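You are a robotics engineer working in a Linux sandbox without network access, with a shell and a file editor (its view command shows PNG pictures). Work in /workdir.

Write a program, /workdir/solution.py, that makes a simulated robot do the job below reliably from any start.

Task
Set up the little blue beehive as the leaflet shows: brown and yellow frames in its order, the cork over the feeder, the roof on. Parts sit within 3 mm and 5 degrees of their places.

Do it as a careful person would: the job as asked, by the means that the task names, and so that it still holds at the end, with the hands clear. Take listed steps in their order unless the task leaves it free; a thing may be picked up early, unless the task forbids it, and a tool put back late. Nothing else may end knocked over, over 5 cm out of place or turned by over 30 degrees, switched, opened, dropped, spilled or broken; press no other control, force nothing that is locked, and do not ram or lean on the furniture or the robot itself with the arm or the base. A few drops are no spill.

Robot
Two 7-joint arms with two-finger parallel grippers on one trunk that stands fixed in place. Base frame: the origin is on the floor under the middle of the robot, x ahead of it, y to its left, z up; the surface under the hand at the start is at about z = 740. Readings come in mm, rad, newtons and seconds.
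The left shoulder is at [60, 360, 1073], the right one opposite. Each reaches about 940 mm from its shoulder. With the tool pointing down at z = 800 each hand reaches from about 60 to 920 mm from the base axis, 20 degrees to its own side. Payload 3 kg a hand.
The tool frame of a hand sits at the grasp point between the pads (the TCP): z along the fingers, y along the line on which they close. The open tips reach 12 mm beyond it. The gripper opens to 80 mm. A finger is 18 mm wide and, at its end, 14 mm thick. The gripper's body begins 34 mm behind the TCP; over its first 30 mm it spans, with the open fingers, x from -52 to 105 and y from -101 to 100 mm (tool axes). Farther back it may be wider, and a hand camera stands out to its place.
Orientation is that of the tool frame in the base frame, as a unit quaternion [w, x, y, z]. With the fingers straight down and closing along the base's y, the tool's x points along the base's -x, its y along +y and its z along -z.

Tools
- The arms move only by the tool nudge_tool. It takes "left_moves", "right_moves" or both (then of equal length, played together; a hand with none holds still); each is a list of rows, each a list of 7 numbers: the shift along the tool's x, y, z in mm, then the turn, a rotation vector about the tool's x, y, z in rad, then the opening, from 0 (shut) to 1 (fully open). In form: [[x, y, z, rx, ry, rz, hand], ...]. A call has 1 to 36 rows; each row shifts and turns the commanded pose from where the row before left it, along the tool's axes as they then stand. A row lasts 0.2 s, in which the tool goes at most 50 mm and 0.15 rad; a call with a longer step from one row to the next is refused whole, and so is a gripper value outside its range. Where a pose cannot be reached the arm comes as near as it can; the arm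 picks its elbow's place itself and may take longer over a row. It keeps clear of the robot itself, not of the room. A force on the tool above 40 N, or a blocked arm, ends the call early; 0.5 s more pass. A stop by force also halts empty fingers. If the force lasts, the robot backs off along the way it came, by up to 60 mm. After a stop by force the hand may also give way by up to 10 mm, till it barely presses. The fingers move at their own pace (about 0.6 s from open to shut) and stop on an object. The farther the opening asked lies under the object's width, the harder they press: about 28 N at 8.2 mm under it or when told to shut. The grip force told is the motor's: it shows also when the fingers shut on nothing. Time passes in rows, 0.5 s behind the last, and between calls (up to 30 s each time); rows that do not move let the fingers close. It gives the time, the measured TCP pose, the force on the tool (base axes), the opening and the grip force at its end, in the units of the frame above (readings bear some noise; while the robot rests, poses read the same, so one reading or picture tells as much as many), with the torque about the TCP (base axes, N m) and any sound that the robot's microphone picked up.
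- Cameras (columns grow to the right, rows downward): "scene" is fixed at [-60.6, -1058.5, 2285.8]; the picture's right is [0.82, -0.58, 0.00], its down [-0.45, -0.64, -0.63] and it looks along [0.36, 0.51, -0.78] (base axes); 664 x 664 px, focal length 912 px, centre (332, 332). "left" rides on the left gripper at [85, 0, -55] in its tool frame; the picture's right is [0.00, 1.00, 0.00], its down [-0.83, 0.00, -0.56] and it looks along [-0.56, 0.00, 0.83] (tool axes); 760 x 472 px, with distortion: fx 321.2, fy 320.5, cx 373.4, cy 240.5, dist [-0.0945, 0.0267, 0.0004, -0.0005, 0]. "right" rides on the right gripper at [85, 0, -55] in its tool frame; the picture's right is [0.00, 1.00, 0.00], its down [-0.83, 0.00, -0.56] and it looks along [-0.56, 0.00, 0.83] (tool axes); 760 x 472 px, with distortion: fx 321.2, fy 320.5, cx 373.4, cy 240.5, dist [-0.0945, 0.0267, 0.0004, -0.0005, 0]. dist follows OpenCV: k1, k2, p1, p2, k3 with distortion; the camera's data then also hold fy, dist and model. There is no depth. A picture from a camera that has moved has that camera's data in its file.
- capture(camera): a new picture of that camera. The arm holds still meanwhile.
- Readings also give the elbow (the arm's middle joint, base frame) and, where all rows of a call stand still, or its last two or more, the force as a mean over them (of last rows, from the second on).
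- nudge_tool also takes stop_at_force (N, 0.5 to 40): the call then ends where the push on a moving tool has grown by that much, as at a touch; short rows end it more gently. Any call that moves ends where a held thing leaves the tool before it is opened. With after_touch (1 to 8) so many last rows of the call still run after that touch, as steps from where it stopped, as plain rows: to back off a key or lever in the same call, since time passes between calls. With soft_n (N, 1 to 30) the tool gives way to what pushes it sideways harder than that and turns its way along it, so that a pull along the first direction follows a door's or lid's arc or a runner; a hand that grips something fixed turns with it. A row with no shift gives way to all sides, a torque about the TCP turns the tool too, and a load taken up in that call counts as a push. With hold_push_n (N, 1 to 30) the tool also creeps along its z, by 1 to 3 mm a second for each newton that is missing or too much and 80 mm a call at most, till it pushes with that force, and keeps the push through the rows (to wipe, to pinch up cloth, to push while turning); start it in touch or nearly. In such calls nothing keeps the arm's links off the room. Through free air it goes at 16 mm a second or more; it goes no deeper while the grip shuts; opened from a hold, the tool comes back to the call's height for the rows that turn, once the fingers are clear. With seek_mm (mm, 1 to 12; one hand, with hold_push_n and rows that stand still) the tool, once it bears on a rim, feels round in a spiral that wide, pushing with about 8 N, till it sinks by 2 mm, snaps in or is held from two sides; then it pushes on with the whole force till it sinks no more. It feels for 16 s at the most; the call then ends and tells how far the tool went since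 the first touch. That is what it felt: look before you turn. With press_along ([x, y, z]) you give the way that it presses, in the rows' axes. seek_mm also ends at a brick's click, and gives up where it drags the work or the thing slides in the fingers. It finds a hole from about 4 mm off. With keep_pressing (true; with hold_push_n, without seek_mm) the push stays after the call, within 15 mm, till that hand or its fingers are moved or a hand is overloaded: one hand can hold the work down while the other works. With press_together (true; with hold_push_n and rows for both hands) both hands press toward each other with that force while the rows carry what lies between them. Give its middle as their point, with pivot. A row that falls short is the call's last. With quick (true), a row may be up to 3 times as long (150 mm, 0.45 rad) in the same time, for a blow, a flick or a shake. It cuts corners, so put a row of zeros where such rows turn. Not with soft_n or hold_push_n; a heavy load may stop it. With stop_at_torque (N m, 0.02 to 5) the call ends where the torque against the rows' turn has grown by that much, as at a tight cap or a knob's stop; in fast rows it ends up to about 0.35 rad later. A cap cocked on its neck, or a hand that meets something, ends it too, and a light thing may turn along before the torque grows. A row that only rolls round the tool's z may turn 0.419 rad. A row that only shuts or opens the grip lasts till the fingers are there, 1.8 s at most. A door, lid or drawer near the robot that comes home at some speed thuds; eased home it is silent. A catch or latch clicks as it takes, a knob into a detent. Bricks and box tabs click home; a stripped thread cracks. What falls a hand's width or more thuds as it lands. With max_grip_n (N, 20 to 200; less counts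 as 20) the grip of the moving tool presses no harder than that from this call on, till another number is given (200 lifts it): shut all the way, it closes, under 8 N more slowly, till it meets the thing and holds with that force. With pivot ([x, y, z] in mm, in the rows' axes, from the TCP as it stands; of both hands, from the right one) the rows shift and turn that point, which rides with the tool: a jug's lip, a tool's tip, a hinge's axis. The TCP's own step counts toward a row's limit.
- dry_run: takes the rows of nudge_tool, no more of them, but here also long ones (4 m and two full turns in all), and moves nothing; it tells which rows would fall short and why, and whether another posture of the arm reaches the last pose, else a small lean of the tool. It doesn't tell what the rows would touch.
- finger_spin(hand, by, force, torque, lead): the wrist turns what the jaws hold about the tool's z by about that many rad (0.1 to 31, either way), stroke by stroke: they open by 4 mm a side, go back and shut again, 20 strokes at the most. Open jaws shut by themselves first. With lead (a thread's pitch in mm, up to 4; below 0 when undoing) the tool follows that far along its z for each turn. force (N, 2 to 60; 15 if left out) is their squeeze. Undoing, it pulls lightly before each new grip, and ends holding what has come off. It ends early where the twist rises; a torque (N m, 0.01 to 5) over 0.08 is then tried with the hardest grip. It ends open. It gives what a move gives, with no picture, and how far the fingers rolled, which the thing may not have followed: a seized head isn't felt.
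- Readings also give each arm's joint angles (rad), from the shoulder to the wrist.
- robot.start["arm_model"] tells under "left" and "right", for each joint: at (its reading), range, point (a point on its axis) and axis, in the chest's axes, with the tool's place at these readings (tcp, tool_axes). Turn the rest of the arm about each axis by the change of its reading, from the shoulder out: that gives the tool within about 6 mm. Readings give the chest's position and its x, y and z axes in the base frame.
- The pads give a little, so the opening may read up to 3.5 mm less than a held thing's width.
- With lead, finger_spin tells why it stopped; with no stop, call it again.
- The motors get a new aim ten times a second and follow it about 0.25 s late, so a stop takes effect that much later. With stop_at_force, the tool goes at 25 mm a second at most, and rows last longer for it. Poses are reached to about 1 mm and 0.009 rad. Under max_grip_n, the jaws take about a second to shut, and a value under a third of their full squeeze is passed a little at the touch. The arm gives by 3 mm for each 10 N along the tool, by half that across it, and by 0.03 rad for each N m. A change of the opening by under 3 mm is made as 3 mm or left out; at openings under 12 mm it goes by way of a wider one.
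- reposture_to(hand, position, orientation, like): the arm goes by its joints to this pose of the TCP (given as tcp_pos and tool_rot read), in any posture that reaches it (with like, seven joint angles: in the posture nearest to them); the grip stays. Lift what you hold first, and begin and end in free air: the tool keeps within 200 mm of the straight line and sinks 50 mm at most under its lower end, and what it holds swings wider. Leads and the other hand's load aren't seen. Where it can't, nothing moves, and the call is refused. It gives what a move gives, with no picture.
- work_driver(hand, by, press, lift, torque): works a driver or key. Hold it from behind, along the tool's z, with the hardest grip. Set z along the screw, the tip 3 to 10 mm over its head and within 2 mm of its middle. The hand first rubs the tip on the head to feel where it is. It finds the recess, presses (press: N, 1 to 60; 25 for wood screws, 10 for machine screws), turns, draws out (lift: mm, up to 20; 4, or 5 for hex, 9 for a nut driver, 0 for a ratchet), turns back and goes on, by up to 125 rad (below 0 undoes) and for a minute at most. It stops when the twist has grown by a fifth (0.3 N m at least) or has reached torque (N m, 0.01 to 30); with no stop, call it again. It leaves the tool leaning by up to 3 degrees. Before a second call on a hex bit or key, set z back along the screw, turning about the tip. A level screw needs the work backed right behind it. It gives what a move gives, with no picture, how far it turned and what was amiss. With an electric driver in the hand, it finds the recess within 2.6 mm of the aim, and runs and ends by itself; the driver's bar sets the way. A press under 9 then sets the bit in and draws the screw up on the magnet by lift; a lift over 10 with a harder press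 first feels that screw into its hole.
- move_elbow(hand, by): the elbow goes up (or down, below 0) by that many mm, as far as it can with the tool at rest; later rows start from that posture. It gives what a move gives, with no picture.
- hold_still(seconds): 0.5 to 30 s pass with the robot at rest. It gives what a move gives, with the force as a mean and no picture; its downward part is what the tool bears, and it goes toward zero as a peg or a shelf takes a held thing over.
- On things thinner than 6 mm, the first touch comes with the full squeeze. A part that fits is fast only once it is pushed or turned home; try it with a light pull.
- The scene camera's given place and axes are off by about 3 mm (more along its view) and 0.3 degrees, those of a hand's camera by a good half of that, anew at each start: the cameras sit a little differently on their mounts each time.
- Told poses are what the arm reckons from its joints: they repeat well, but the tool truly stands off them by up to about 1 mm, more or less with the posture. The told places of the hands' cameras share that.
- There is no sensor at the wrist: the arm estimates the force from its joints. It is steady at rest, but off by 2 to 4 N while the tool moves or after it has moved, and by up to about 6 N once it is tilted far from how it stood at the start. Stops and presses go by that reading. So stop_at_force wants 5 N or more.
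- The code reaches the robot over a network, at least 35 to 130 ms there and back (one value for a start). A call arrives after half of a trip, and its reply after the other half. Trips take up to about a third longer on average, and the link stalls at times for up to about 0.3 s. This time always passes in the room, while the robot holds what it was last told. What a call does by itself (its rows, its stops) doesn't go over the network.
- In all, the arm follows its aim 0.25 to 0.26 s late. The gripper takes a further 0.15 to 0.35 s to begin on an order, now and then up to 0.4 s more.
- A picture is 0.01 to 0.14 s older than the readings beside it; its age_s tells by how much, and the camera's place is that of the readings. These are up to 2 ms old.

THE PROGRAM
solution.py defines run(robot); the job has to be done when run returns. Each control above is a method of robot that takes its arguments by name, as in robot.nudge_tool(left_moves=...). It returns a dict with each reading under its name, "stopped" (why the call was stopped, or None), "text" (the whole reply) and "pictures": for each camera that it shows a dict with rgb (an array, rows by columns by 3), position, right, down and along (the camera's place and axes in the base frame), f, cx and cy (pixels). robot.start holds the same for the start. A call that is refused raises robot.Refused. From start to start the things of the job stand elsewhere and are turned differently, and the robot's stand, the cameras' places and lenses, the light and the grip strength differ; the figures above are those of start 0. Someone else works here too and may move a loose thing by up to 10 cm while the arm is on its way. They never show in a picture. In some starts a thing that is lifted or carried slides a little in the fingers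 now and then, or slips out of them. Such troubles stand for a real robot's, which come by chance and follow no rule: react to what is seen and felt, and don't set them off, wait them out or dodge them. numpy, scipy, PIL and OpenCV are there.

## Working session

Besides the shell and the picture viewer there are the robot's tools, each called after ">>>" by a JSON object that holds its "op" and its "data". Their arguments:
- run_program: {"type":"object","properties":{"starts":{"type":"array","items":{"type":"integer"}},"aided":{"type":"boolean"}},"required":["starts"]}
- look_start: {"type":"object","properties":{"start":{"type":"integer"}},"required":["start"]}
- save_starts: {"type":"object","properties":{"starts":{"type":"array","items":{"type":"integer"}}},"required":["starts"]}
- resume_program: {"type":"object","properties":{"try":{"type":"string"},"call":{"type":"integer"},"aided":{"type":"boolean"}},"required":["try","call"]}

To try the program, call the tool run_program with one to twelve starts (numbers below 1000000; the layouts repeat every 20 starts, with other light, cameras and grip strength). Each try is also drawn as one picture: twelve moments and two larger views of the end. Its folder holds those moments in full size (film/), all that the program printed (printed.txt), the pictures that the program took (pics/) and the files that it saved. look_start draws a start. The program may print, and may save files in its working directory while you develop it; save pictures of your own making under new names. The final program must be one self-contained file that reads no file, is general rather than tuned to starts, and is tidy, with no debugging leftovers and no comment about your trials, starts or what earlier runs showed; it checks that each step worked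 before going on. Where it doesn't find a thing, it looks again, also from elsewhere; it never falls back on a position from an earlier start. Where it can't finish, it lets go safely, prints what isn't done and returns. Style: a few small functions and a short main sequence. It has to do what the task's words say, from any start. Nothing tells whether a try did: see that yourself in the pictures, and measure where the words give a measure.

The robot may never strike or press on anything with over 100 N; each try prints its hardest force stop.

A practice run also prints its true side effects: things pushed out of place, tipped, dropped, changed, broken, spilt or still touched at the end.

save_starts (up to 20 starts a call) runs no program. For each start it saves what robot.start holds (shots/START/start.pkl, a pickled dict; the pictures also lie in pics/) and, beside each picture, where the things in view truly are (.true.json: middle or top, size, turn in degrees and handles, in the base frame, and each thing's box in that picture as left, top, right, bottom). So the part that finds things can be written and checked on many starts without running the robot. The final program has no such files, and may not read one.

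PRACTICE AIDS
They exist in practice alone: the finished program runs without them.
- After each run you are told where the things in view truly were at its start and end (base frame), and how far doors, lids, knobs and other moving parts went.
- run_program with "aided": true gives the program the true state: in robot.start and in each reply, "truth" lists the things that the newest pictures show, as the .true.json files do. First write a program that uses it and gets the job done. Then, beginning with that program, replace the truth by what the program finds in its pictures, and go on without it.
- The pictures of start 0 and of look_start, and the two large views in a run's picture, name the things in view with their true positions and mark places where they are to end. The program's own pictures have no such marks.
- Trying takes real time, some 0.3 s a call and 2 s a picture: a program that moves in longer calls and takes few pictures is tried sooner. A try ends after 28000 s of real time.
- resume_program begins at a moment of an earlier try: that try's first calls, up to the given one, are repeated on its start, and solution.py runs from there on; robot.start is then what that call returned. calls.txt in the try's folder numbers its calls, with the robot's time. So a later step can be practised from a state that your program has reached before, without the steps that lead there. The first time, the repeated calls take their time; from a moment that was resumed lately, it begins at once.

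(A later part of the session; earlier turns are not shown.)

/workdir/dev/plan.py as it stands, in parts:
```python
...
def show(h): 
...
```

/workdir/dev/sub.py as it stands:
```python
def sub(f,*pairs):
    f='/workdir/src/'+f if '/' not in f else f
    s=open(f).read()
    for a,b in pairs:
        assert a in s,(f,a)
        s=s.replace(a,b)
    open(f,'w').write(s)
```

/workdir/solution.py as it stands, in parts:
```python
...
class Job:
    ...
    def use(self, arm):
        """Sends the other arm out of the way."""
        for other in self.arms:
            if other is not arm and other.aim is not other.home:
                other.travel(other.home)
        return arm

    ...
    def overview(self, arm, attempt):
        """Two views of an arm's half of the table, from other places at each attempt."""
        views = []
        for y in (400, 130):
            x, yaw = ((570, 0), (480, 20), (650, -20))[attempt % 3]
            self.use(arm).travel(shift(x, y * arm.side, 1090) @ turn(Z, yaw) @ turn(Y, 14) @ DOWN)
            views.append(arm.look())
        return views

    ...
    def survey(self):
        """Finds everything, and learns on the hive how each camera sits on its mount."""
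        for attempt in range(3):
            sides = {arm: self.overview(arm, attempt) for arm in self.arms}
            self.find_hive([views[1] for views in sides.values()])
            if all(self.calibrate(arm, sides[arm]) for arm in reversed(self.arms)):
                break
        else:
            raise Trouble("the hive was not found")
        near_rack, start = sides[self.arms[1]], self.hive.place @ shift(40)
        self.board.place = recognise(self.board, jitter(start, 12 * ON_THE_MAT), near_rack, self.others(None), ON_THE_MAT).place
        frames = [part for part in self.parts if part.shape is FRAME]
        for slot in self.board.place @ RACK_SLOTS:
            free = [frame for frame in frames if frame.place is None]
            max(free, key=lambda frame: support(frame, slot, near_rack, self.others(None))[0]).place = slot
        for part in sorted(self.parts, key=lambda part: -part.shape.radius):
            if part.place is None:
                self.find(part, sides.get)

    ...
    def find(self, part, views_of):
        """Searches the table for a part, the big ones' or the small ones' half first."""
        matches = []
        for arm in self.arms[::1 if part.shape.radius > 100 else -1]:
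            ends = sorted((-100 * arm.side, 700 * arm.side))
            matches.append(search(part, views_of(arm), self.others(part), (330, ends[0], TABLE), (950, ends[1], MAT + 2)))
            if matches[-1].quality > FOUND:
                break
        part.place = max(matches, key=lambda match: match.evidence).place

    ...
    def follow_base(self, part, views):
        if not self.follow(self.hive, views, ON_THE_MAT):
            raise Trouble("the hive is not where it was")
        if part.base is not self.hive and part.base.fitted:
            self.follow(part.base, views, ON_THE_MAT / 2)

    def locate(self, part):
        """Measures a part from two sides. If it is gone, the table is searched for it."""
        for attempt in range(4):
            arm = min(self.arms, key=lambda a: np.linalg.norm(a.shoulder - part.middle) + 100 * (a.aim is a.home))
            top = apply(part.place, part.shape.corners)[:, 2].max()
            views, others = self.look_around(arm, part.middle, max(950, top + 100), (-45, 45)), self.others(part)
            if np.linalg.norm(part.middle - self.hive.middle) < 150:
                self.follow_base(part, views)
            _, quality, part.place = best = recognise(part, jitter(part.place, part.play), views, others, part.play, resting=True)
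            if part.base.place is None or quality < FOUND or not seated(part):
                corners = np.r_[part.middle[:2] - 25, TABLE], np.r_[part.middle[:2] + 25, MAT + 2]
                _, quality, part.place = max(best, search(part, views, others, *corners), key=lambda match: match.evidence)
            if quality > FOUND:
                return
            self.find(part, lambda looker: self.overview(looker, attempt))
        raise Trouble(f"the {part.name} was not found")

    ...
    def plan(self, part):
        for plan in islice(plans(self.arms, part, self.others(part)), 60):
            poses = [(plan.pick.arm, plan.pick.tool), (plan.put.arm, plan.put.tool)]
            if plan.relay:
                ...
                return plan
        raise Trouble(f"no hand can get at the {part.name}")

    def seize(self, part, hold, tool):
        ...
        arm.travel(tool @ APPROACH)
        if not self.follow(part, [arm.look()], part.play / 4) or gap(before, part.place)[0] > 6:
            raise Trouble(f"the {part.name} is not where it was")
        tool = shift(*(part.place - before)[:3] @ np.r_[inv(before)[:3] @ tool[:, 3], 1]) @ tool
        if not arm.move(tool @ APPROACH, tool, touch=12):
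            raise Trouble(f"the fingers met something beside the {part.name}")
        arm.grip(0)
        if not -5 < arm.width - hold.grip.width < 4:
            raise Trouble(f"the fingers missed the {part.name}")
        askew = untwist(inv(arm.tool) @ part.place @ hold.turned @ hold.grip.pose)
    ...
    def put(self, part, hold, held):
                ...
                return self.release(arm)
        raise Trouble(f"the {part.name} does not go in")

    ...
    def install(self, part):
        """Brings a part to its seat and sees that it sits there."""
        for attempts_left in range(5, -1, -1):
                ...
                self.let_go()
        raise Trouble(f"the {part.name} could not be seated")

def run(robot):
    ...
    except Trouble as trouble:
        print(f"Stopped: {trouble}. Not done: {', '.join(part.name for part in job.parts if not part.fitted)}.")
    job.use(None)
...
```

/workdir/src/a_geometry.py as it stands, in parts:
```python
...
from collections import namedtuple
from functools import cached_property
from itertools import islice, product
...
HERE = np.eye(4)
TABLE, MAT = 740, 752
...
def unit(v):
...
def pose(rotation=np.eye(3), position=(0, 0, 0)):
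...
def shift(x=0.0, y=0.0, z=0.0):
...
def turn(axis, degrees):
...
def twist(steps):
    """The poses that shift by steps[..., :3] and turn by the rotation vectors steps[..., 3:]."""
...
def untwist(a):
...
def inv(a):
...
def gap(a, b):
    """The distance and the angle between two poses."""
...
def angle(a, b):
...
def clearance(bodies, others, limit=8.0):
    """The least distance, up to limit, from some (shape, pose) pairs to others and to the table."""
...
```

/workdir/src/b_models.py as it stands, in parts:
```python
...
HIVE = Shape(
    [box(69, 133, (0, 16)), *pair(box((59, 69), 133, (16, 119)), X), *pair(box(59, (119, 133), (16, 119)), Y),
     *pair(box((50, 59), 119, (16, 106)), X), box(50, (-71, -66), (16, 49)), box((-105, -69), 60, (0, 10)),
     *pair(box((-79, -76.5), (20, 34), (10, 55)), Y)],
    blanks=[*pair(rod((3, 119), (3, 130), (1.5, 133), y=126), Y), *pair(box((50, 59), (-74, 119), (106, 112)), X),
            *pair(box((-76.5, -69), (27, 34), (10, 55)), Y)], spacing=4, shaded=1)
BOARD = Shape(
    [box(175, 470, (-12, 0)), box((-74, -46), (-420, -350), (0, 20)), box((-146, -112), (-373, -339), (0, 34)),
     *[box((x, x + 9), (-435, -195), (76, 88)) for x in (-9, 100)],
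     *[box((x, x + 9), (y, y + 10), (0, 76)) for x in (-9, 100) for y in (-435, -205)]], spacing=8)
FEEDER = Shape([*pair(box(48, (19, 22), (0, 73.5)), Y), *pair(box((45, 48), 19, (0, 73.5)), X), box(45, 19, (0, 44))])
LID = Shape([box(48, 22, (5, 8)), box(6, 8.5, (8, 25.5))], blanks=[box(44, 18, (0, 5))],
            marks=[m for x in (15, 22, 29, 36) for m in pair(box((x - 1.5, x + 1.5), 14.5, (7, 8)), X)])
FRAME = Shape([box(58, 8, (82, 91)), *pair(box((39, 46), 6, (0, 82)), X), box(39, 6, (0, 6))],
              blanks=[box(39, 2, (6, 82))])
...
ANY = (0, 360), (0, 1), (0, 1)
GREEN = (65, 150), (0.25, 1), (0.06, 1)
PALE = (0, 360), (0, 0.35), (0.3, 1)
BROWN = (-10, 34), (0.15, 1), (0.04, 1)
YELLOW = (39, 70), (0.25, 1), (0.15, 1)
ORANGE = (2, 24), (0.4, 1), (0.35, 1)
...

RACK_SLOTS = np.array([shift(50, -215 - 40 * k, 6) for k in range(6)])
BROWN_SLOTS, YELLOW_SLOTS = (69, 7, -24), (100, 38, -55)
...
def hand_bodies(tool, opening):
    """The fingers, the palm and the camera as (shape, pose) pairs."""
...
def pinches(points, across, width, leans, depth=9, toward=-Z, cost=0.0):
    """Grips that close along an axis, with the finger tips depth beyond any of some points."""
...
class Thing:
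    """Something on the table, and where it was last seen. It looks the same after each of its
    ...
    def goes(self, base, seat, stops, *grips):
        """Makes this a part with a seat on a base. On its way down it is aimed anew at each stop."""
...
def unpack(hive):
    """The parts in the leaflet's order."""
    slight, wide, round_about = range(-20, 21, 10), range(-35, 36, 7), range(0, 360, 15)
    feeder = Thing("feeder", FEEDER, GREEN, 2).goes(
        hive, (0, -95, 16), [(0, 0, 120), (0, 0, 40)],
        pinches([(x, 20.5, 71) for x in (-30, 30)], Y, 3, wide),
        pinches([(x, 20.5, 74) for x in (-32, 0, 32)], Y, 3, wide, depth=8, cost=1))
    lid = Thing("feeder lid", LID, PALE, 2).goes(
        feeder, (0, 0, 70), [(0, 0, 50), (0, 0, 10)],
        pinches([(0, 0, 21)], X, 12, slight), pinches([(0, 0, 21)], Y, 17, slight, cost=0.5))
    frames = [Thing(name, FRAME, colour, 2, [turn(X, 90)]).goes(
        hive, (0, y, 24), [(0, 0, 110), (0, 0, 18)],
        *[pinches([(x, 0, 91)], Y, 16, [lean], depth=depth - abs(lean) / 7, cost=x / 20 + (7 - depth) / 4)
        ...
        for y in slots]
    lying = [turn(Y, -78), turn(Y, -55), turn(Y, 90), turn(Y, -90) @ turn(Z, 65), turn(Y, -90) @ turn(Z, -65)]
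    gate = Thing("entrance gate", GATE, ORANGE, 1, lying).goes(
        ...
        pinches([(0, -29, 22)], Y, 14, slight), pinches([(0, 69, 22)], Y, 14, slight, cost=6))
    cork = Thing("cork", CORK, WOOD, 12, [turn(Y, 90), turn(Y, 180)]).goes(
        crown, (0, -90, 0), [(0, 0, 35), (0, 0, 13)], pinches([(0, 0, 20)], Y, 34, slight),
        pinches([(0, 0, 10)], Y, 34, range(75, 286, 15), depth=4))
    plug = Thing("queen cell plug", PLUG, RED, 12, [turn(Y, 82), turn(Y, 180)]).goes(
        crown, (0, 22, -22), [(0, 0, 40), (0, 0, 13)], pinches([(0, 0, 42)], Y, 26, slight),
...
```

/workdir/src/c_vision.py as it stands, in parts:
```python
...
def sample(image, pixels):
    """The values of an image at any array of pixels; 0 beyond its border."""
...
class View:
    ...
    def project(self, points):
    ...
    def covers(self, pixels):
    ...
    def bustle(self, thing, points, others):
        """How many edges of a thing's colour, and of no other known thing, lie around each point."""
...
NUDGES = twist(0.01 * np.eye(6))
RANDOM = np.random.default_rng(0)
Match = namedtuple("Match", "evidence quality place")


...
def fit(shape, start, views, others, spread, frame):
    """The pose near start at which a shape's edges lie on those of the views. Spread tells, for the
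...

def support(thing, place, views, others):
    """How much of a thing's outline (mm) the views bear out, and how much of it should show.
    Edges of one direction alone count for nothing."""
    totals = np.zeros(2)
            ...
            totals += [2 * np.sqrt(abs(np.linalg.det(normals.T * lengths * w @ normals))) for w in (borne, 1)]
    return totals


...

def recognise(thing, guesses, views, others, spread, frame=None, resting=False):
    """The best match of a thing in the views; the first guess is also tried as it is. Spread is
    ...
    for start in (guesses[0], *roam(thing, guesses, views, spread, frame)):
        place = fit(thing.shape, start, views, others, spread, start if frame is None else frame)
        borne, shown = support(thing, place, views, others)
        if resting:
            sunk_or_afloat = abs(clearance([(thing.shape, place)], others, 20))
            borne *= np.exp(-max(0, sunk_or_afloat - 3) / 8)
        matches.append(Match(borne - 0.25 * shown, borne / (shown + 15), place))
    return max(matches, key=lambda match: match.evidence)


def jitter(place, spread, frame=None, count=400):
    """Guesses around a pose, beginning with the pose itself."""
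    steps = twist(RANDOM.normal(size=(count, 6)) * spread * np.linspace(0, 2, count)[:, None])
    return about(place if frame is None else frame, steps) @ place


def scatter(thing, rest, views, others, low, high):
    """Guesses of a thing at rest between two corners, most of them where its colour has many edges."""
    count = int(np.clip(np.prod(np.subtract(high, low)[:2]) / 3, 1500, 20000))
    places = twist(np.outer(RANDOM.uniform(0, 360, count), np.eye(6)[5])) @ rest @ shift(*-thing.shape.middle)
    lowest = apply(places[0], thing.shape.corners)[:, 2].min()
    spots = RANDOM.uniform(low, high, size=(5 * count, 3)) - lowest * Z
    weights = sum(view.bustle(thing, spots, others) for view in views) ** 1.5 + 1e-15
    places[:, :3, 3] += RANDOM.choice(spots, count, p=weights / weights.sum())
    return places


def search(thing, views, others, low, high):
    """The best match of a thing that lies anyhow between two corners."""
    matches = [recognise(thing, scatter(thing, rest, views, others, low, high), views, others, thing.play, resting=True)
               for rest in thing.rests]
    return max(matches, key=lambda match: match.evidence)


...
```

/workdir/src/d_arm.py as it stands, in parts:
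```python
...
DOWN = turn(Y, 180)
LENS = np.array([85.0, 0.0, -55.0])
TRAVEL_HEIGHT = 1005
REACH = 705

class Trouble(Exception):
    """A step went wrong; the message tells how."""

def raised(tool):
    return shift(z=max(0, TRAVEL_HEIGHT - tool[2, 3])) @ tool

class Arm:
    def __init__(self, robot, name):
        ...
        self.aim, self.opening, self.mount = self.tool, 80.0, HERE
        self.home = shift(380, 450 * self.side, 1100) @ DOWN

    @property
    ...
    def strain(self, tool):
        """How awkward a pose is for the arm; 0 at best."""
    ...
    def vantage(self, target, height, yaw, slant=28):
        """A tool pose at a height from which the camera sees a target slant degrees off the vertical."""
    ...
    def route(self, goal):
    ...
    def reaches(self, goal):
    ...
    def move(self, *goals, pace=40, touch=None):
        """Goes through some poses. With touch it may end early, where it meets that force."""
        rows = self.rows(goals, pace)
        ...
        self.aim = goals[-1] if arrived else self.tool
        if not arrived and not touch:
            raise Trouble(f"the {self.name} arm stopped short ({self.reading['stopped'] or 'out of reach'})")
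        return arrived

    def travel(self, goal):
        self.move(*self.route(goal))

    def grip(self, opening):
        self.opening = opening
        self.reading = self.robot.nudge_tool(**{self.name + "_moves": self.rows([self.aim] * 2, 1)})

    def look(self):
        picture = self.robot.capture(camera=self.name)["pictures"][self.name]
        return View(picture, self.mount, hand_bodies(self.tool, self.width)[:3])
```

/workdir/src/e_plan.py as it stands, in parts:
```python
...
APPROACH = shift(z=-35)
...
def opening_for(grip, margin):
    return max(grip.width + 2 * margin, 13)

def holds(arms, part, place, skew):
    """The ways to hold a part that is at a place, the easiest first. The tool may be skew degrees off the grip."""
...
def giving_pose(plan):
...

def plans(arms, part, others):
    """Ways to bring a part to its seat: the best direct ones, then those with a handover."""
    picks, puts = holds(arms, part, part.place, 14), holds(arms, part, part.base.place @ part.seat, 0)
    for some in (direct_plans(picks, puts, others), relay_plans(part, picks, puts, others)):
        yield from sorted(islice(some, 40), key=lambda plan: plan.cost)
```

View /workdir/start0/pics/000_scene.png

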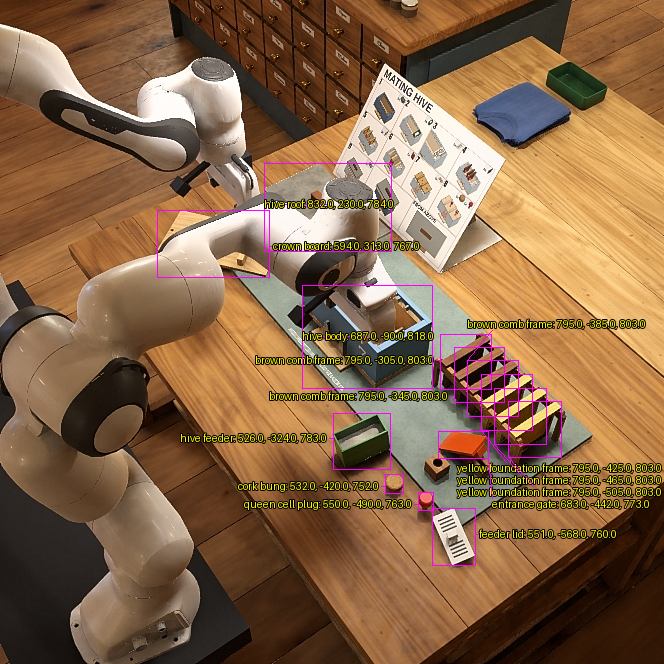

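```bash
cd /workdir; cp -r src /tmp/src_old; cd dev; python3 - <<'E'
from sub import sub
sub('b_models.py',
("BROWN = (-10, 34), (0.15, 1), (0.04, 1)\nYELLOW = (39, 70), (0.25, 1), (0.15, 1)","BROWN = (-10, 33), (0.15, 1), (0.04, 1)\nYELLOW = (30, 70), (0.25, 1), (0.15, 1)"),
("RACK_SLOTS = np.array([shift(50, -215 - 40 * k, 6) for k in range(6)])","RACK_SLOTS = np.array([shift(50, -215 - 40 * k, 5.5) for k in range(6)])"),
("""    feeder = Thing("feeder", FEEDER, GREEN, 2).goes(""","""    on_edge, on_end, upside_down = turn(X, 90), turn(Y, 90), turn(Y, 180)
    feeder = Thing("feeder", FEEDER, GREEN, 2, [on_edge, on_end, upside_down]).goes("""),
("""depth=8, cost=1))
    lid = Thing("feeder lid", LID, PALE, 2).goes(""","""depth=8, cost=1),
        pinches([(38, 0, 10), (38, 0, 30), (0, 0, 10)], Y, 44, range(45, 271, 15), depth=5, cost=3),
        pinches([(0, 10, 36.7)], Z, 73.5, range(-45, 46, 15), depth=5, toward=-Y, cost=3))
    lid = Thing("feeder lid", LID, PALE, 2, [turn(Y, 158), turn(X, 128)]).goes("""),
("""pinches([(0, 0, 21)], Y, 17, slight, cost=0.5))""","""pinches([(0, 0, 21)], Y, 17, slight, cost=0.5),
        pinches([(25, 0, 6.5), (0, 0, 6.5)], Y, 44, range(90, 271, 15), depth=4, cost=3))"""),
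("""    frames = [Thing(name, FRAME, colour, 2, [turn(X, 90)]).goes(
        hive, (0, y, 24), [(0, 0, 110), (0, 0, 18)],""","""    frames = [Thing(name, FRAME, colour, 2, [on_edge]).goes(
        hive, (0, y, 25.3), [(0, 0, 110), (0, 0, 18)],
        *[pinches([(57.5, 0, 86.5)], Z, 9, range(-30, 31, 15), depth=4, toward=s * Y, cost=3) for s in (1, -1)],"""),
("""[turn(Y, -78), turn(Y, -55), turn(Y, 90), turn""","""[turn(Y, -78), turn(Y, -55), on_end, turn"""),
("[turn(Y, 90), turn(Y, 180)]","[on_end, upside_down]"),("[turn(Y, 82), turn(Y, 180)]","[turn(Y, 82), upside_down]"),
)
sub('c_vision.py',
('''Match = namedtuple("Match", "evidence quality place")
''','''

class Match(namedtuple("Match", "place borne shown")):
    """A pose of a thing, with the length of its outline that should show and that the views bear out."""

    evidence = property(lambda self: self.borne - 0.25 * self.shown)
    quality = property(lambda self: self.borne / (self.shown + 15))


def best_of(matches):
    return max(matches, key=lambda match: match.evidence)
'''),
('''def support(thing, place, views, others):
    """How much of a thing's outline (mm) the views bear out, and how much of it should show.
    Edges of one direction alone count for nothing."""''','''def rate(thing, place, views, others):
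    """The match of a thing at a pose. Edges of one direction alone count for nothing."""'''),
("    return totals\n","    return Match(place, *totals)\n"),
('''        place = fit(thing.shape, start, views, others, spread, start if frame is None else frame)
        borne, shown = support(thing, place, views, others)
        if resting:
            sunk_or_afloat = abs(clearance([(thing.shape, place)], others, 20))
            borne *= np.exp(-max(0, sunk_or_afloat - 3) / 8)
        matches.append(Match(borne - 0.25 * shown, borne / (shown + 15), place))
    return max(matches, key=lambda match: match.evidence)
''','''        place = fit(thing.shape, start, views, others, spread, start if frame is None else frame)
        match = rate(thing, place, views, others)
        matches.append(match._replace(borne=match.borne * plausible(thing, place, others)) if resting else match)
    return best_of(matches)


def track(thing, views, others, spread, frame=None):
    """The match of a thing near where it was. It counts as moved only if that suits the views clearly better."""
    def better(old, new):
        return new if new.evidence > max(old.evidence, 0) + 0.06 * old.shown + 3 else old

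    axes = thing.place if frame is None else frame
    match = better(*[rate(thing, fit(thing.shape, thing.place, views, others, play, axes), views, others)
                     for play in (spread / 8, spread)])
    if match.quality < 0.4 and match.shown > GLIMPSE:
        match = better(match, recognise(thing, jitter(thing.place, 3 * spread, frame), views, others, spread, frame))
    return match
'''),
('''def recognise(thing, guesses''','''def plausible(thing, place, others):
    """1 for a thing that rests on something; less if it floats or sinks in, and 0 if it is a known thing of its kind."""
    middle = apply(place, thing.shape.middle)
    if any(shape is thing.shape and np.linalg.norm(apply(at, shape.middle) - middle) < 10 for shape, at in others):
        return 0
    return np.exp(-max(0, abs(clearance([(thing.shape, place)], others, 20)) - 3) / 8)


def recognise(thing, guesses'''),
("RANDOM = np.random.default_rng(0)\n","RANDOM = np.random.default_rng(0)\nGLIMPSE = 60  # an outline shorter than this tells nothing\n"),
('''def scatter(thing, rest, views, others, low, high):
    """Guesses of a thing at rest between two corners, most of them where its colour has many edges."""
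    count = int(np.clip(np.prod(np.subtract(high, low)[:2]) / 3, 1500, 20000))
    places = twist(np.outer(RANDOM.uniform(0, 360, count), np.eye(6)[5])) @ rest @ shift(*-thing.shape.middle)
    lowest = apply(places[0], thing.shape.corners)[:, 2].min()
    spots = RANDOM.uniform(low, high, size=(5 * count, 3)) - lowest * Z
    weights = sum(view.bustle(thing, spots, others) for view in views) ** 1.5 + 1e-15
    places[:, :3, 3] += RANDOM.choice(spots, count, p=weights / weights.sum())
    return places


def search(thing, views, others, low, high):
    """The best match of a thing that lies anyhow between two corners."""
    matches = [recognise(thing, scatter(thing, rest, views, others, low, high), views, others, thing.play, resting=True)
               for rest in thing.rests]
    return max(matches, key=lambda match: match.evidence)
''','''def tops(spots, others):
    """The height of whatever is known to stand at each of some spots (x, y)."""
    heights = np.full(len(spots), float(TABLE))
    for corners in (apply(place, solid) for shape, place in others for solid in shape.solids):
        over = ((spots > corners.min(0)[:2]) & (spots < corners.max(0)[:2])).all(1)
        heights[over] = np.maximum(heights[over], corners[:, 2].max())
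    return heights


def scatter(thing, rest, views, others, area, fallen=False):
    """Guesses of a thing at rest between two corners (x, y), most of them where its colour has many
    edges. One that has fallen may lean, or lie on top of others."""
    count = int(np.clip(np.prod(area[1] - area[0]) / 3, 1500, 20000))
    leans = RANDOM.normal(size=(count, 6)) * RANDOM.uniform(0, 25 * fallen, (count, 1)) * (0, 0, 0, 1, 1, 0)
    places = twist(np.outer(RANDOM.uniform(0, 360, count), np.eye(6)[5])) @ twist(leans) @ rest @ shift(*-thing.shape.middle)
    spots = RANDOM.uniform(np.r_[area[0], TABLE], np.r_[area[1], MAT + 2], size=(5 * count, 3))
    if fallen:
        under = spots[::2, :2] + RANDOM.normal(size=spots[::2, :2].shape) * thing.shape.radius / 2
        spots[::2, 2] = tops(under, others) - RANDOM.exponential(thing.shape.radius / 4, len(under))
    spots[:, 2] = np.maximum(spots[:, 2], TABLE) - apply(rest, thing.shape.corners - thing.shape.middle)[:, 2].min()
    weights = sum(view.bustle(thing, spots, others) for view in views) ** 1.5 + 1e-15
    places[:, :3, 3] += RANDOM.choice(spots, count, p=weights / weights.sum())
    return places


def search(thing, views, others, area, fallen=False):
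    """The best match of a thing in an area. Its other rests are tried unless it is plainly upright."""
    matches = []
    for rest in thing.rests:
        guesses = scatter(thing, rest, views, others, np.array(area, float), fallen)
        matches.append(recognise(thing, guesses, views, others, thing.play, resting=True))
        if matches[0].quality > 0.6 and matches[0].shown > 500:
            break
    return best_of(matches)


def around(thing, distance):
    return thing.middle[:2] - distance, thing.middle[:2] + distance
'''))
sub('d_arm.py',
("TRAVEL_HEIGHT = 1005\n","TRAVEL_HEIGHT, CLEAR_HEIGHT = 1005, 915\n"),
('''def raised(tool):
    return shift(z=max(0, TRAVEL_HEIGHT - tool[2, 3])) @ tool''','''def raised(tool, height=TRAVEL_HEIGHT):
    return shift(z=max(0, height - tool[2, 3])) @ tool'''),
('''        self.home = shift(380, 450 * self.side, 1100) @ DOWN
''','''        self.home, self.posture = shift(470, 600 * self.side, 1100) @ DOWN, robot.start[name + "_joint angles"]
'''),
('''        """Goes through some poses. With touch it may end early, where it meets that force."""''','''        """Goes through some poses, and tells whether it got there. With touch it stops where it meets that force."""'''),
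('''        if not arrived and not touch:
            raise Trouble(f"the {self.name} arm stopped short ({self.reading['stopped'] or 'out of reach'})")
        return arrived

    def travel(self, goal):
        self.move(*self.route(goal))
''','''        return arrived

    def unwind(self):
        """Brings the joints back to an easy posture, high over the table."""
        self.move(raised(self.aim, 1100))
        self.reading = self.robot.reposture_to(
            hand=self.name, position=self.reading[self.name + "_tcp_pos"],
            orientation=self.reading[self.name + "_tool_rot"], like=self.posture)

    def travel(self, goal):
        """Goes up, across and down; slowly and by feel where things may be in the way."""
        clear = raised(goal, CLEAR_HEIGHT)
        if not self.move(*self.route(clear)) and not self.reading["stopped"]:
            self.unwind()
            self.move(*self.route(clear))
        if self.aim is not clear or clear[2, 3] > goal[2, 3] and not self.move(goal, touch=12):
            raise Trouble(f"the {self.name} arm stopped short ({self.reading['stopped'] or 'out of reach'})")
        self.aim = goal
'''),
('''    def grip(self, opening):
        self.opening = opening''','''    def grip(self, opening):
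        self.opening = min(opening, 80)'''))
sub('e_plan.py',
("    return max(grip.width + 2 * margin, 13)","    return np.clip(grip.width + 2 * margin, 13, 80)"),
('''def plans(arms, part, others):
    """Ways to bring a part to its seat: the best direct ones, then those with a handover."""
    picks, puts = holds(arms, part, part.place, 14), holds''','''def plans(arms, part, place, others):
    """Ways to bring a part from a place to its seat: the best direct ones, then those with a handover."""
    picks, puts = holds(arms, part, place, 14), holds'''),
('''        yield from sorted(islice(some, 40), key=lambda plan: plan.cost)
''','''        yield from sorted(islice(some, 40), key=lambda plan: plan.cost)


def shoves(arms, part, others):
    """Ways to push a part, with shut fingers, to where a hand can get at it: (arm, first pose, last pose)."""
    corners = apply(part.place, part.shape.corners)
    floor = tops(part.middle[None, :2], [body for body in others if body[0] is BOARD])[0]
    height = min(floor, corners[:, 2].min() + 12) + 15
    for length, heading, yaw in product((35, 65), RANDOM.permutation(np.arange(0, 360, 30)), (0, 90, 180, 270)):
        way = turn(Z, heading)[:3, 0]
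        behind = part.middle + (((corners - part.middle) @ way).min() - 21) * way
        tools = [shift(*(behind + step * way)[:2], height) @ turn(Z, heading + yaw) @ DOWN for step in (0, 20, length + 8)]
        path = [(part.shape, shift(*step * way[:2], 4) @ part.place) for step in (length / 2, length)]
        arm = min(arms, key=lambda a: a.strain(tools[0]) + a.strain(tools[-1]))
        if (arm.strain(tools[0]) < 2 and clearance(hand_bodies(tools[0], 0), [(part.shape, part.place)]) > 2
                and clearance([*path, *[body for tool in tools for body in hand_bodies(tool, 0)]], others) > 2
                and next(plans(arms, part, shift(*length * way) @ part.place, others), None)):
            yield arm, tools[0], tools[-1]


def clear_spot(part, tool, others):
    """A tool pose, near to and turned like the present one, that stands the part in hand on a clear spot."""
    drop = apply(part.place, part.shape.corners)[:, 2].min() - MAT - 10
    moves = [shift(x - tool[0, 3], y - tool[1, 3], -drop) for x in range(420, 700, 30) for y in range(-420, 421, 30)]
    moves.sort(key=lambda move: np.linalg.norm(move[:2, 3]))
    return max(moves, key=lambda move: clearance([(part.shape, move @ part.place), *hand_bodies(move @ tool, 60)], others)) @ tool
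'''))
E
cat > ../src/f_job.py <<'E'


# ---------------------------------------------------------------- the job

FOUND, STILL_THERE = 0.33, 0.26  # the least quality of a match that was searched for, or followed
ON_THE_MAT = np.array([3, 3, 0.3, 0.1, 0.1, 1])
IN_THE_FINGERS = np.array([3, 0.8, 3, 0.8, 4, 0.8])
AIM_OFFSETS = [(0, 0), *[r * turn(Z, a)[:2, 0] for r in (1.2, 2.4) for a in (180, 0, 90, 270, 45, 225, 135, 315)]]


def off_seat(part, rise=0):
    """The part's pose in the axes of its seat, or of a place some way above that."""
    errors = [inv(part.base.place @ shift(z=rise) @ part.seat) @ part.place @ turned for turned in part.turns]
    return min(errors, key=lambda error: gap(HERE, error)[1])


def seated(part):
    error = off_seat(part)
    offset = apply(error, part.shape.middle)[0] - part.shape.middle
    return np.linalg.norm(offset) < 3.2 and (angle(error[:3, 2], Z) < 8 if part.round else gap(HERE, error)[1] < 4)


class Job:
    def __init__(self, robot):
        self.arms = Arm(robot, "left"), Arm(robot, "right")
        self.hive, self.board = Thing("hive", HIVE, ANY), Thing("board", BOARD, ANY)
        self.parts = unpack(self.hive)
        self.holder, self.source = None, None

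    def others(self, thing):
        return [(t.shape, t.place) for t in (self.hive, self.board, *self.parts) if t is not thing and t.place is not None]

    def note(self, thing, place):
        """Notes where a thing is; what is fitted to the hive goes with it."""
        for part in self.parts:
            if thing is self.hive and part.fitted:
                part.place = place @ inv(thing.place) @ part.place
        thing.place = place

    def use(self, arm):
        """Sends the other arm out of the way."""
        for other in self.arms:
            if other is not arm and other.aim is not other.home:
                other.travel(other.home)
        return arm

    # ------------------------------------------------------------ finding things

    def overview(self, arm, attempt):
        """Two views of an arm's half of the table, from other places at each attempt."""
        views = []
        for y in (400, 130):
            x, yaw = ((570, 0), (480, 20), (650, -20))[attempt % 3]
            self.use(arm).travel(shift(x, y * arm.side, 1090) @ turn(Z, yaw) @ turn(Y, 14) @ DOWN)
            views.append(arm.look())
        return views

    def look_around(self, arm, target, height, yaws):
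        views = []
        for yaw in yaws:
            self.use(arm).travel(arm.vantage(target, height, yaw))
            views.append(arm.look())
        return views

    def look_at(self, thing, attempt=0):
        """Two close views of a thing; the hive is measured too if it is near."""
        arm = min(self.arms, key=lambda a: np.linalg.norm(a.shoulder - thing.middle) + 100 * (a.aim is a.home))
        height = max(950, apply(thing.place, thing.shape.corners)[:, 2].max() + 100)
        views = self.look_around(arm, thing.middle, height, np.array([-45, 45]) + 25 * (attempt % 2) * arm.side)
        if np.linalg.norm(thing.middle - self.hive.middle) < 150:
            self.follow_base(thing, views)
        return views

    def survey(self):
        """Finds everything, and learns on the hive how each camera sits on its mount."""
        for attempt in range(3):
            sides = {arm: self.overview(arm, attempt) for arm in self.arms}
            self.find_hive([views[1] for views in sides.values()], ((450, -300), (950, 300)))
            if all(self.calibrate(arm, sides[arm]) for arm in reversed(self.arms)):
                break
        else:
            raise Trouble("the hive was not found")
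        self.find_frames(sides[self.arms[1]])
        for part in sorted(self.parts, key=lambda part: -part.shape.radius):
            if part.place is None:
                self.find(part, sides.get)

    def find_hive(self, views, area):
        guesses = scatter(self.hive, HERE, views, [], np.array(area))
        guesses[:, 2, 3] = MAT
        self.note(self.hive, recognise(self.hive, guesses, views, [], 2 * ON_THE_MAT).place)

    def calibrate(self, arm, earlier):
        views = self.look_around(arm, self.hive.middle, 1010, np.array([50, -20, -90]) * arm.side)
        arm.mount, self.hive.place = calibrate(self.hive.place, views)
        for view in earlier:
            view.camera = view.told @ arm.mount
        return rate(self.hive, self.hive.place, views, []).quality > FOUND

    def find_frames(self, views):
        """Finds the board with its rack. The three frames in it that look the most yellow are the yellow ones."""
        def hue(slot):
            bar = apply(slot, np.linspace((-40, 0, 91), (40, 0, 91), 20))
            return np.median([(sample(v.hsv, pixel)[0] + 90) % 360 for v in views for pixel in v.project(bar) if v.covers(pixel)])

        guesses = jitter(self.hive.place @ shift(40), 12 * ON_THE_MAT)
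        self.board.place = recognise(self.board, guesses, views, self.others(None), ON_THE_MAT).place
        slots = sorted(self.board.place @ RACK_SLOTS, key=hue)
        slots = [slot for kind in (slots[:3], slots[3:]) for slot in sorted(kind, key=lambda slot: -slot[1, 3])]
        for frame, slot in zip([part for part in self.parts if part.shape is FRAME], slots):
            frame.place = slot

    def find(self, part, views_of, fallen=False):
        """Searches the table for a part, the big ones' or the small ones' half first."""
        matches = []
        for arm in self.arms[::1 if part.shape.radius > 100 else -1]:
            ends = sorted((-100 * arm.side, 700 * arm.side))
            matches.append(search(part, views_of(arm), self.others(part), np.c_[(330, 950), ends], fallen))
            if matches[-1].quality > FOUND:
                break
        part.place = best_of(matches).place

    def follow(self, thing, views, spread, frame=None):
        """Measures a thing near where it was. Tells whether it is still there, as far as can be seen."""
        match = track(thing, views, self.others(thing), spread, frame)
        if match.quality > STILL_THERE:
            self.note(thing, match.place)
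        return match.quality > STILL_THERE or match.shown < GLIMPSE

    def follow_base(self, part, views):
        if not self.follow(self.hive, views, ON_THE_MAT):
            before = self.hive.place
            self.find_hive(views, around(self.hive, 130))
            if not self.follow(self.hive, views, ON_THE_MAT):
                self.note(self.hive, before)
                raise Trouble("the hive is not where it was")
        if part.base is not self.hive and part.base.fitted:
            self.follow(part.base, views, ON_THE_MAT / 2)

    def locate(self, part):
        """Measures a part from two sides. If it is gone, it is searched for nearby, then all over the table."""
        for attempt in range(6):
            views, others = self.look_at(part, attempt), self.others(part)
            match = best_of([recognise(part, jitter(part.place, part.play), views, others, part.play, resting=True),
                             search(part, views, others, around(part, 25))])
            if match.quality > FOUND:
                return self.note(part, match.place)
            match = search(part, views, others, around(part, 120), fallen=True)
            if match.quality > FOUND and attempt % 3 < 2:
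                part.place = match.place
            else:
                self.find(part, lambda arm: self.overview(arm, attempt), fallen=attempt > 0)
        raise Trouble(f"the {part.name} was not found")

    def sits(self, part):
        """Looks whether a part that was let go is in its seat."""
        match = track(part, self.look_at(part), self.others(part), part.play / 2)
        if match.quality > STILL_THERE:
            part.place = match.place
        return match.quality > STILL_THERE and seated(part)

    # ------------------------------------------------------------ moving things

    def plan(self, part):
        for plan in islice(plans(self.arms, part, part.place, self.others(part)), 60):
            poses = [(plan.pick.arm, plan.pick.tool), (plan.put.arm, plan.put.tool)]
            if plan.relay:
                poses += [(plan.pick.arm, giving_pose(plan)), (plan.put.arm, plan.relay.tool)]
            if all(arm.reaches(tool) for arm, tool in poses):
                return plan
        return None

    def shove(self, part):
        """Pushes a part out of a spot that is too tight for the hand."""
        for arm, first, last in shoves(self.arms, part, self.others(part)):
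            self.use(arm).grip(0)
            arm.travel(first)
            arm.move(last, touch=10)
            arm.move(shift(*5 * unit(first[:3, 3] - last[:3, 3])) @ arm.aim)
            part.place = shift(*0.8 * (arm.aim - first)[:3, 3]) @ part.place
            return arm.move(raised(arm.aim))
        raise Trouble(f"no hand can get at the {part.name}")

    def seize(self, part, hold, tool):
        """Takes a last look from close by and shuts the fingers on a part. Gives its pose in the hand."""
        arm, before = hold.arm, part.place
        arm.opening = opening_for(hold.grip, 4.5)
        arm.travel(tool @ APPROACH)
        if not self.follow(part, [arm.look()], part.play / 2) or gap(before, part.place)[0] > 6:
            raise Trouble(f"the {part.name} is not where it was")
        tool = shift(*(part.place - before)[:3] @ inv(before) @ tool[:, 3]) @ tool
        if not arm.move(tool @ APPROACH, tool, touch=12):
            raise Trouble(f"the fingers met something beside the {part.name}")
        arm.grip(0)
        if arm.width < 1 or not -5 < arm.width - hold.grip.width < 4:
            raise Trouble(f"the fingers missed the {part.name}")
        askew = untwist(inv(arm.tool) @ part.place @ hold.turned @ hold.grip.pose)
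        return twist(askew * (IN_THE_FINGERS > 1)) @ inv(hold.grip.pose) @ inv(hold.turned)

    def release(self, arm):
        arm.grip(max(arm.width + 6, 13))
        arm.move(arm.aim @ APPROACH, touch=20)

    def sight(self, part, arm, held):
        """Measures a part in the fingers. Gives its pose in the hand, and the view."""
        views, part.place = [arm.look()], arm.tool @ held
        if arm.width < 1:
            raise Trouble(f"the {part.name} has slipped out of the fingers")
        self.follow(part, views, IN_THE_FINGERS, arm.tool)
        return inv(arm.tool) @ part.place, views

    def hand_over(self, part, plan, held):
        giver, taker = plan.pick.arm, plan.put.arm
        giver.travel(giving_pose(plan) @ inv(held @ plan.pick.turned @ plan.pick.grip.pose))
        self.sight(part, giver, held)
        part.place = part.place @ plan.pick.turned
        held = self.seize(part, plan.relay, part.place @ plan.relay.turned @ plan.relay.grip.pose)
        self.holder, self.source = taker, None
        self.release(giver)
        giver.move(giver.aim @ shift(z=-60))
        self.use(taker)
        return held

    def put(self, part, plan, held):
        """Lowers a part by feel from stop to stop, aiming anew at each. Where it catches, it tries a little to the side."""
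        def go(stop, offset=(0, 0), touch=15):
            return arm.move(part.base.place @ shift(*offset) @ stop @ part.seat @ turned @ inv(held), touch=touch)

        def measured():
            measure, views = self.sight(part, arm, held)
            self.follow_base(part, views)
            return measure

        arm, stops = plan.put.arm, [*part.stops, shift(z=plan.put.rise or -1)]
        turned = min(part.turns, key=lambda t: gap(part.base.place @ part.seat @ t @ inv(held), plan.put.tool)[1])
        arm.travel(part.base.place @ stops[0] @ part.seat @ turned @ inv(held))
        held = measured()
        for above, below in zip(stops, stops[1:]):
            offsets, lean = list(AIM_OFFSETS), np.zeros(2)
            for _ in range(8):
                offset = offsets.pop(np.argmin([np.hypot(*o) - 0.4 * np.dot(o, lean) for o in offsets]))
                go(above, offset)
                go(below, offset, touch=8)
                held = measured()
                error = off_seat(part, max(below[2, 3], 0))
                if (apply(error, part.shape.bounds) - part.shape.bounds)[:, 2].max() < 2.2:
                    break
                lean = unit(error[:2, 2] + 1e-9)
                arm.move(raised(arm.aim, arm.aim[2, 3] + 3))
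            else:
                raise Trouble(f"the {part.name} does not go in")
        self.release(arm)
        self.holder, part.place = None, part.base.place @ part.seat @ turned

    def carry(self, part, plan):
        arm = self.use(plan.pick.arm)
        held = self.seize(part, plan.pick, plan.pick.tool)
        self.holder, self.source = arm, arm.aim
        if not arm.move(raised(arm.aim), pace=25):
            raise Trouble(f"the {part.name} did not come up with the fingers")
        part.place = arm.tool @ held
        self.put(part, plan, self.hand_over(part, plan, held) if plan.relay else held)

    def let_go(self, part):
        """Frees both hands. A part that is still held is set down where it came from, or on a clear spot."""
        holder, self.holder = self.holder, None
        for arm in sorted(self.arms, key=lambda arm: arm is holder):
            if arm is holder and arm.width > 1:
                spot = clear_spot(part, arm.tool, self.others(part)) if self.source is None else self.source
                held = inv(arm.tool) @ part.place
                with suppress(Trouble):
                    self.use(arm).travel(shift(z=-25 * (self.source is None)) @ spot)
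                part.place = arm.tool @ held
            if arm.opening == 0:
                self.release(arm)

    def install(self, part):
        """Brings a part to its seat and sees that it sits there."""
        for _ in range(7):
            try:
                self.locate(part)
                if not seated(part):
                    plan = self.plan(part)
                    if plan is None:
                        self.shove(part)
                        continue
                    self.carry(part, plan)
                part.fitted = self.sits(part)
                if part.fitted:
                    return
            except Trouble as trouble:
                print(f"Setback: {trouble}.")
                self.let_go(part)
        raise Trouble(f"the {part.name} could not be seated")


def run(robot):
    job = Job(robot)
    try:
        job.survey()
        for part in job.parts:
            job.install(part)
        print("The hive is set up.")
    except (Trouble, robot.Refused) as trouble:
        print(f"Stopped: {trouble}. Not done: {', '.join(part.name for part in job.parts if not part.fitted)}.")
    with suppress(Trouble, robot.Refused):
        job.use(None)
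E
python3 - <<'E'
from sub import sub
sub('a_geometry.py',("from functools","from contextlib import suppress\nfrom functools"))
E
```

```text
(no output)
```

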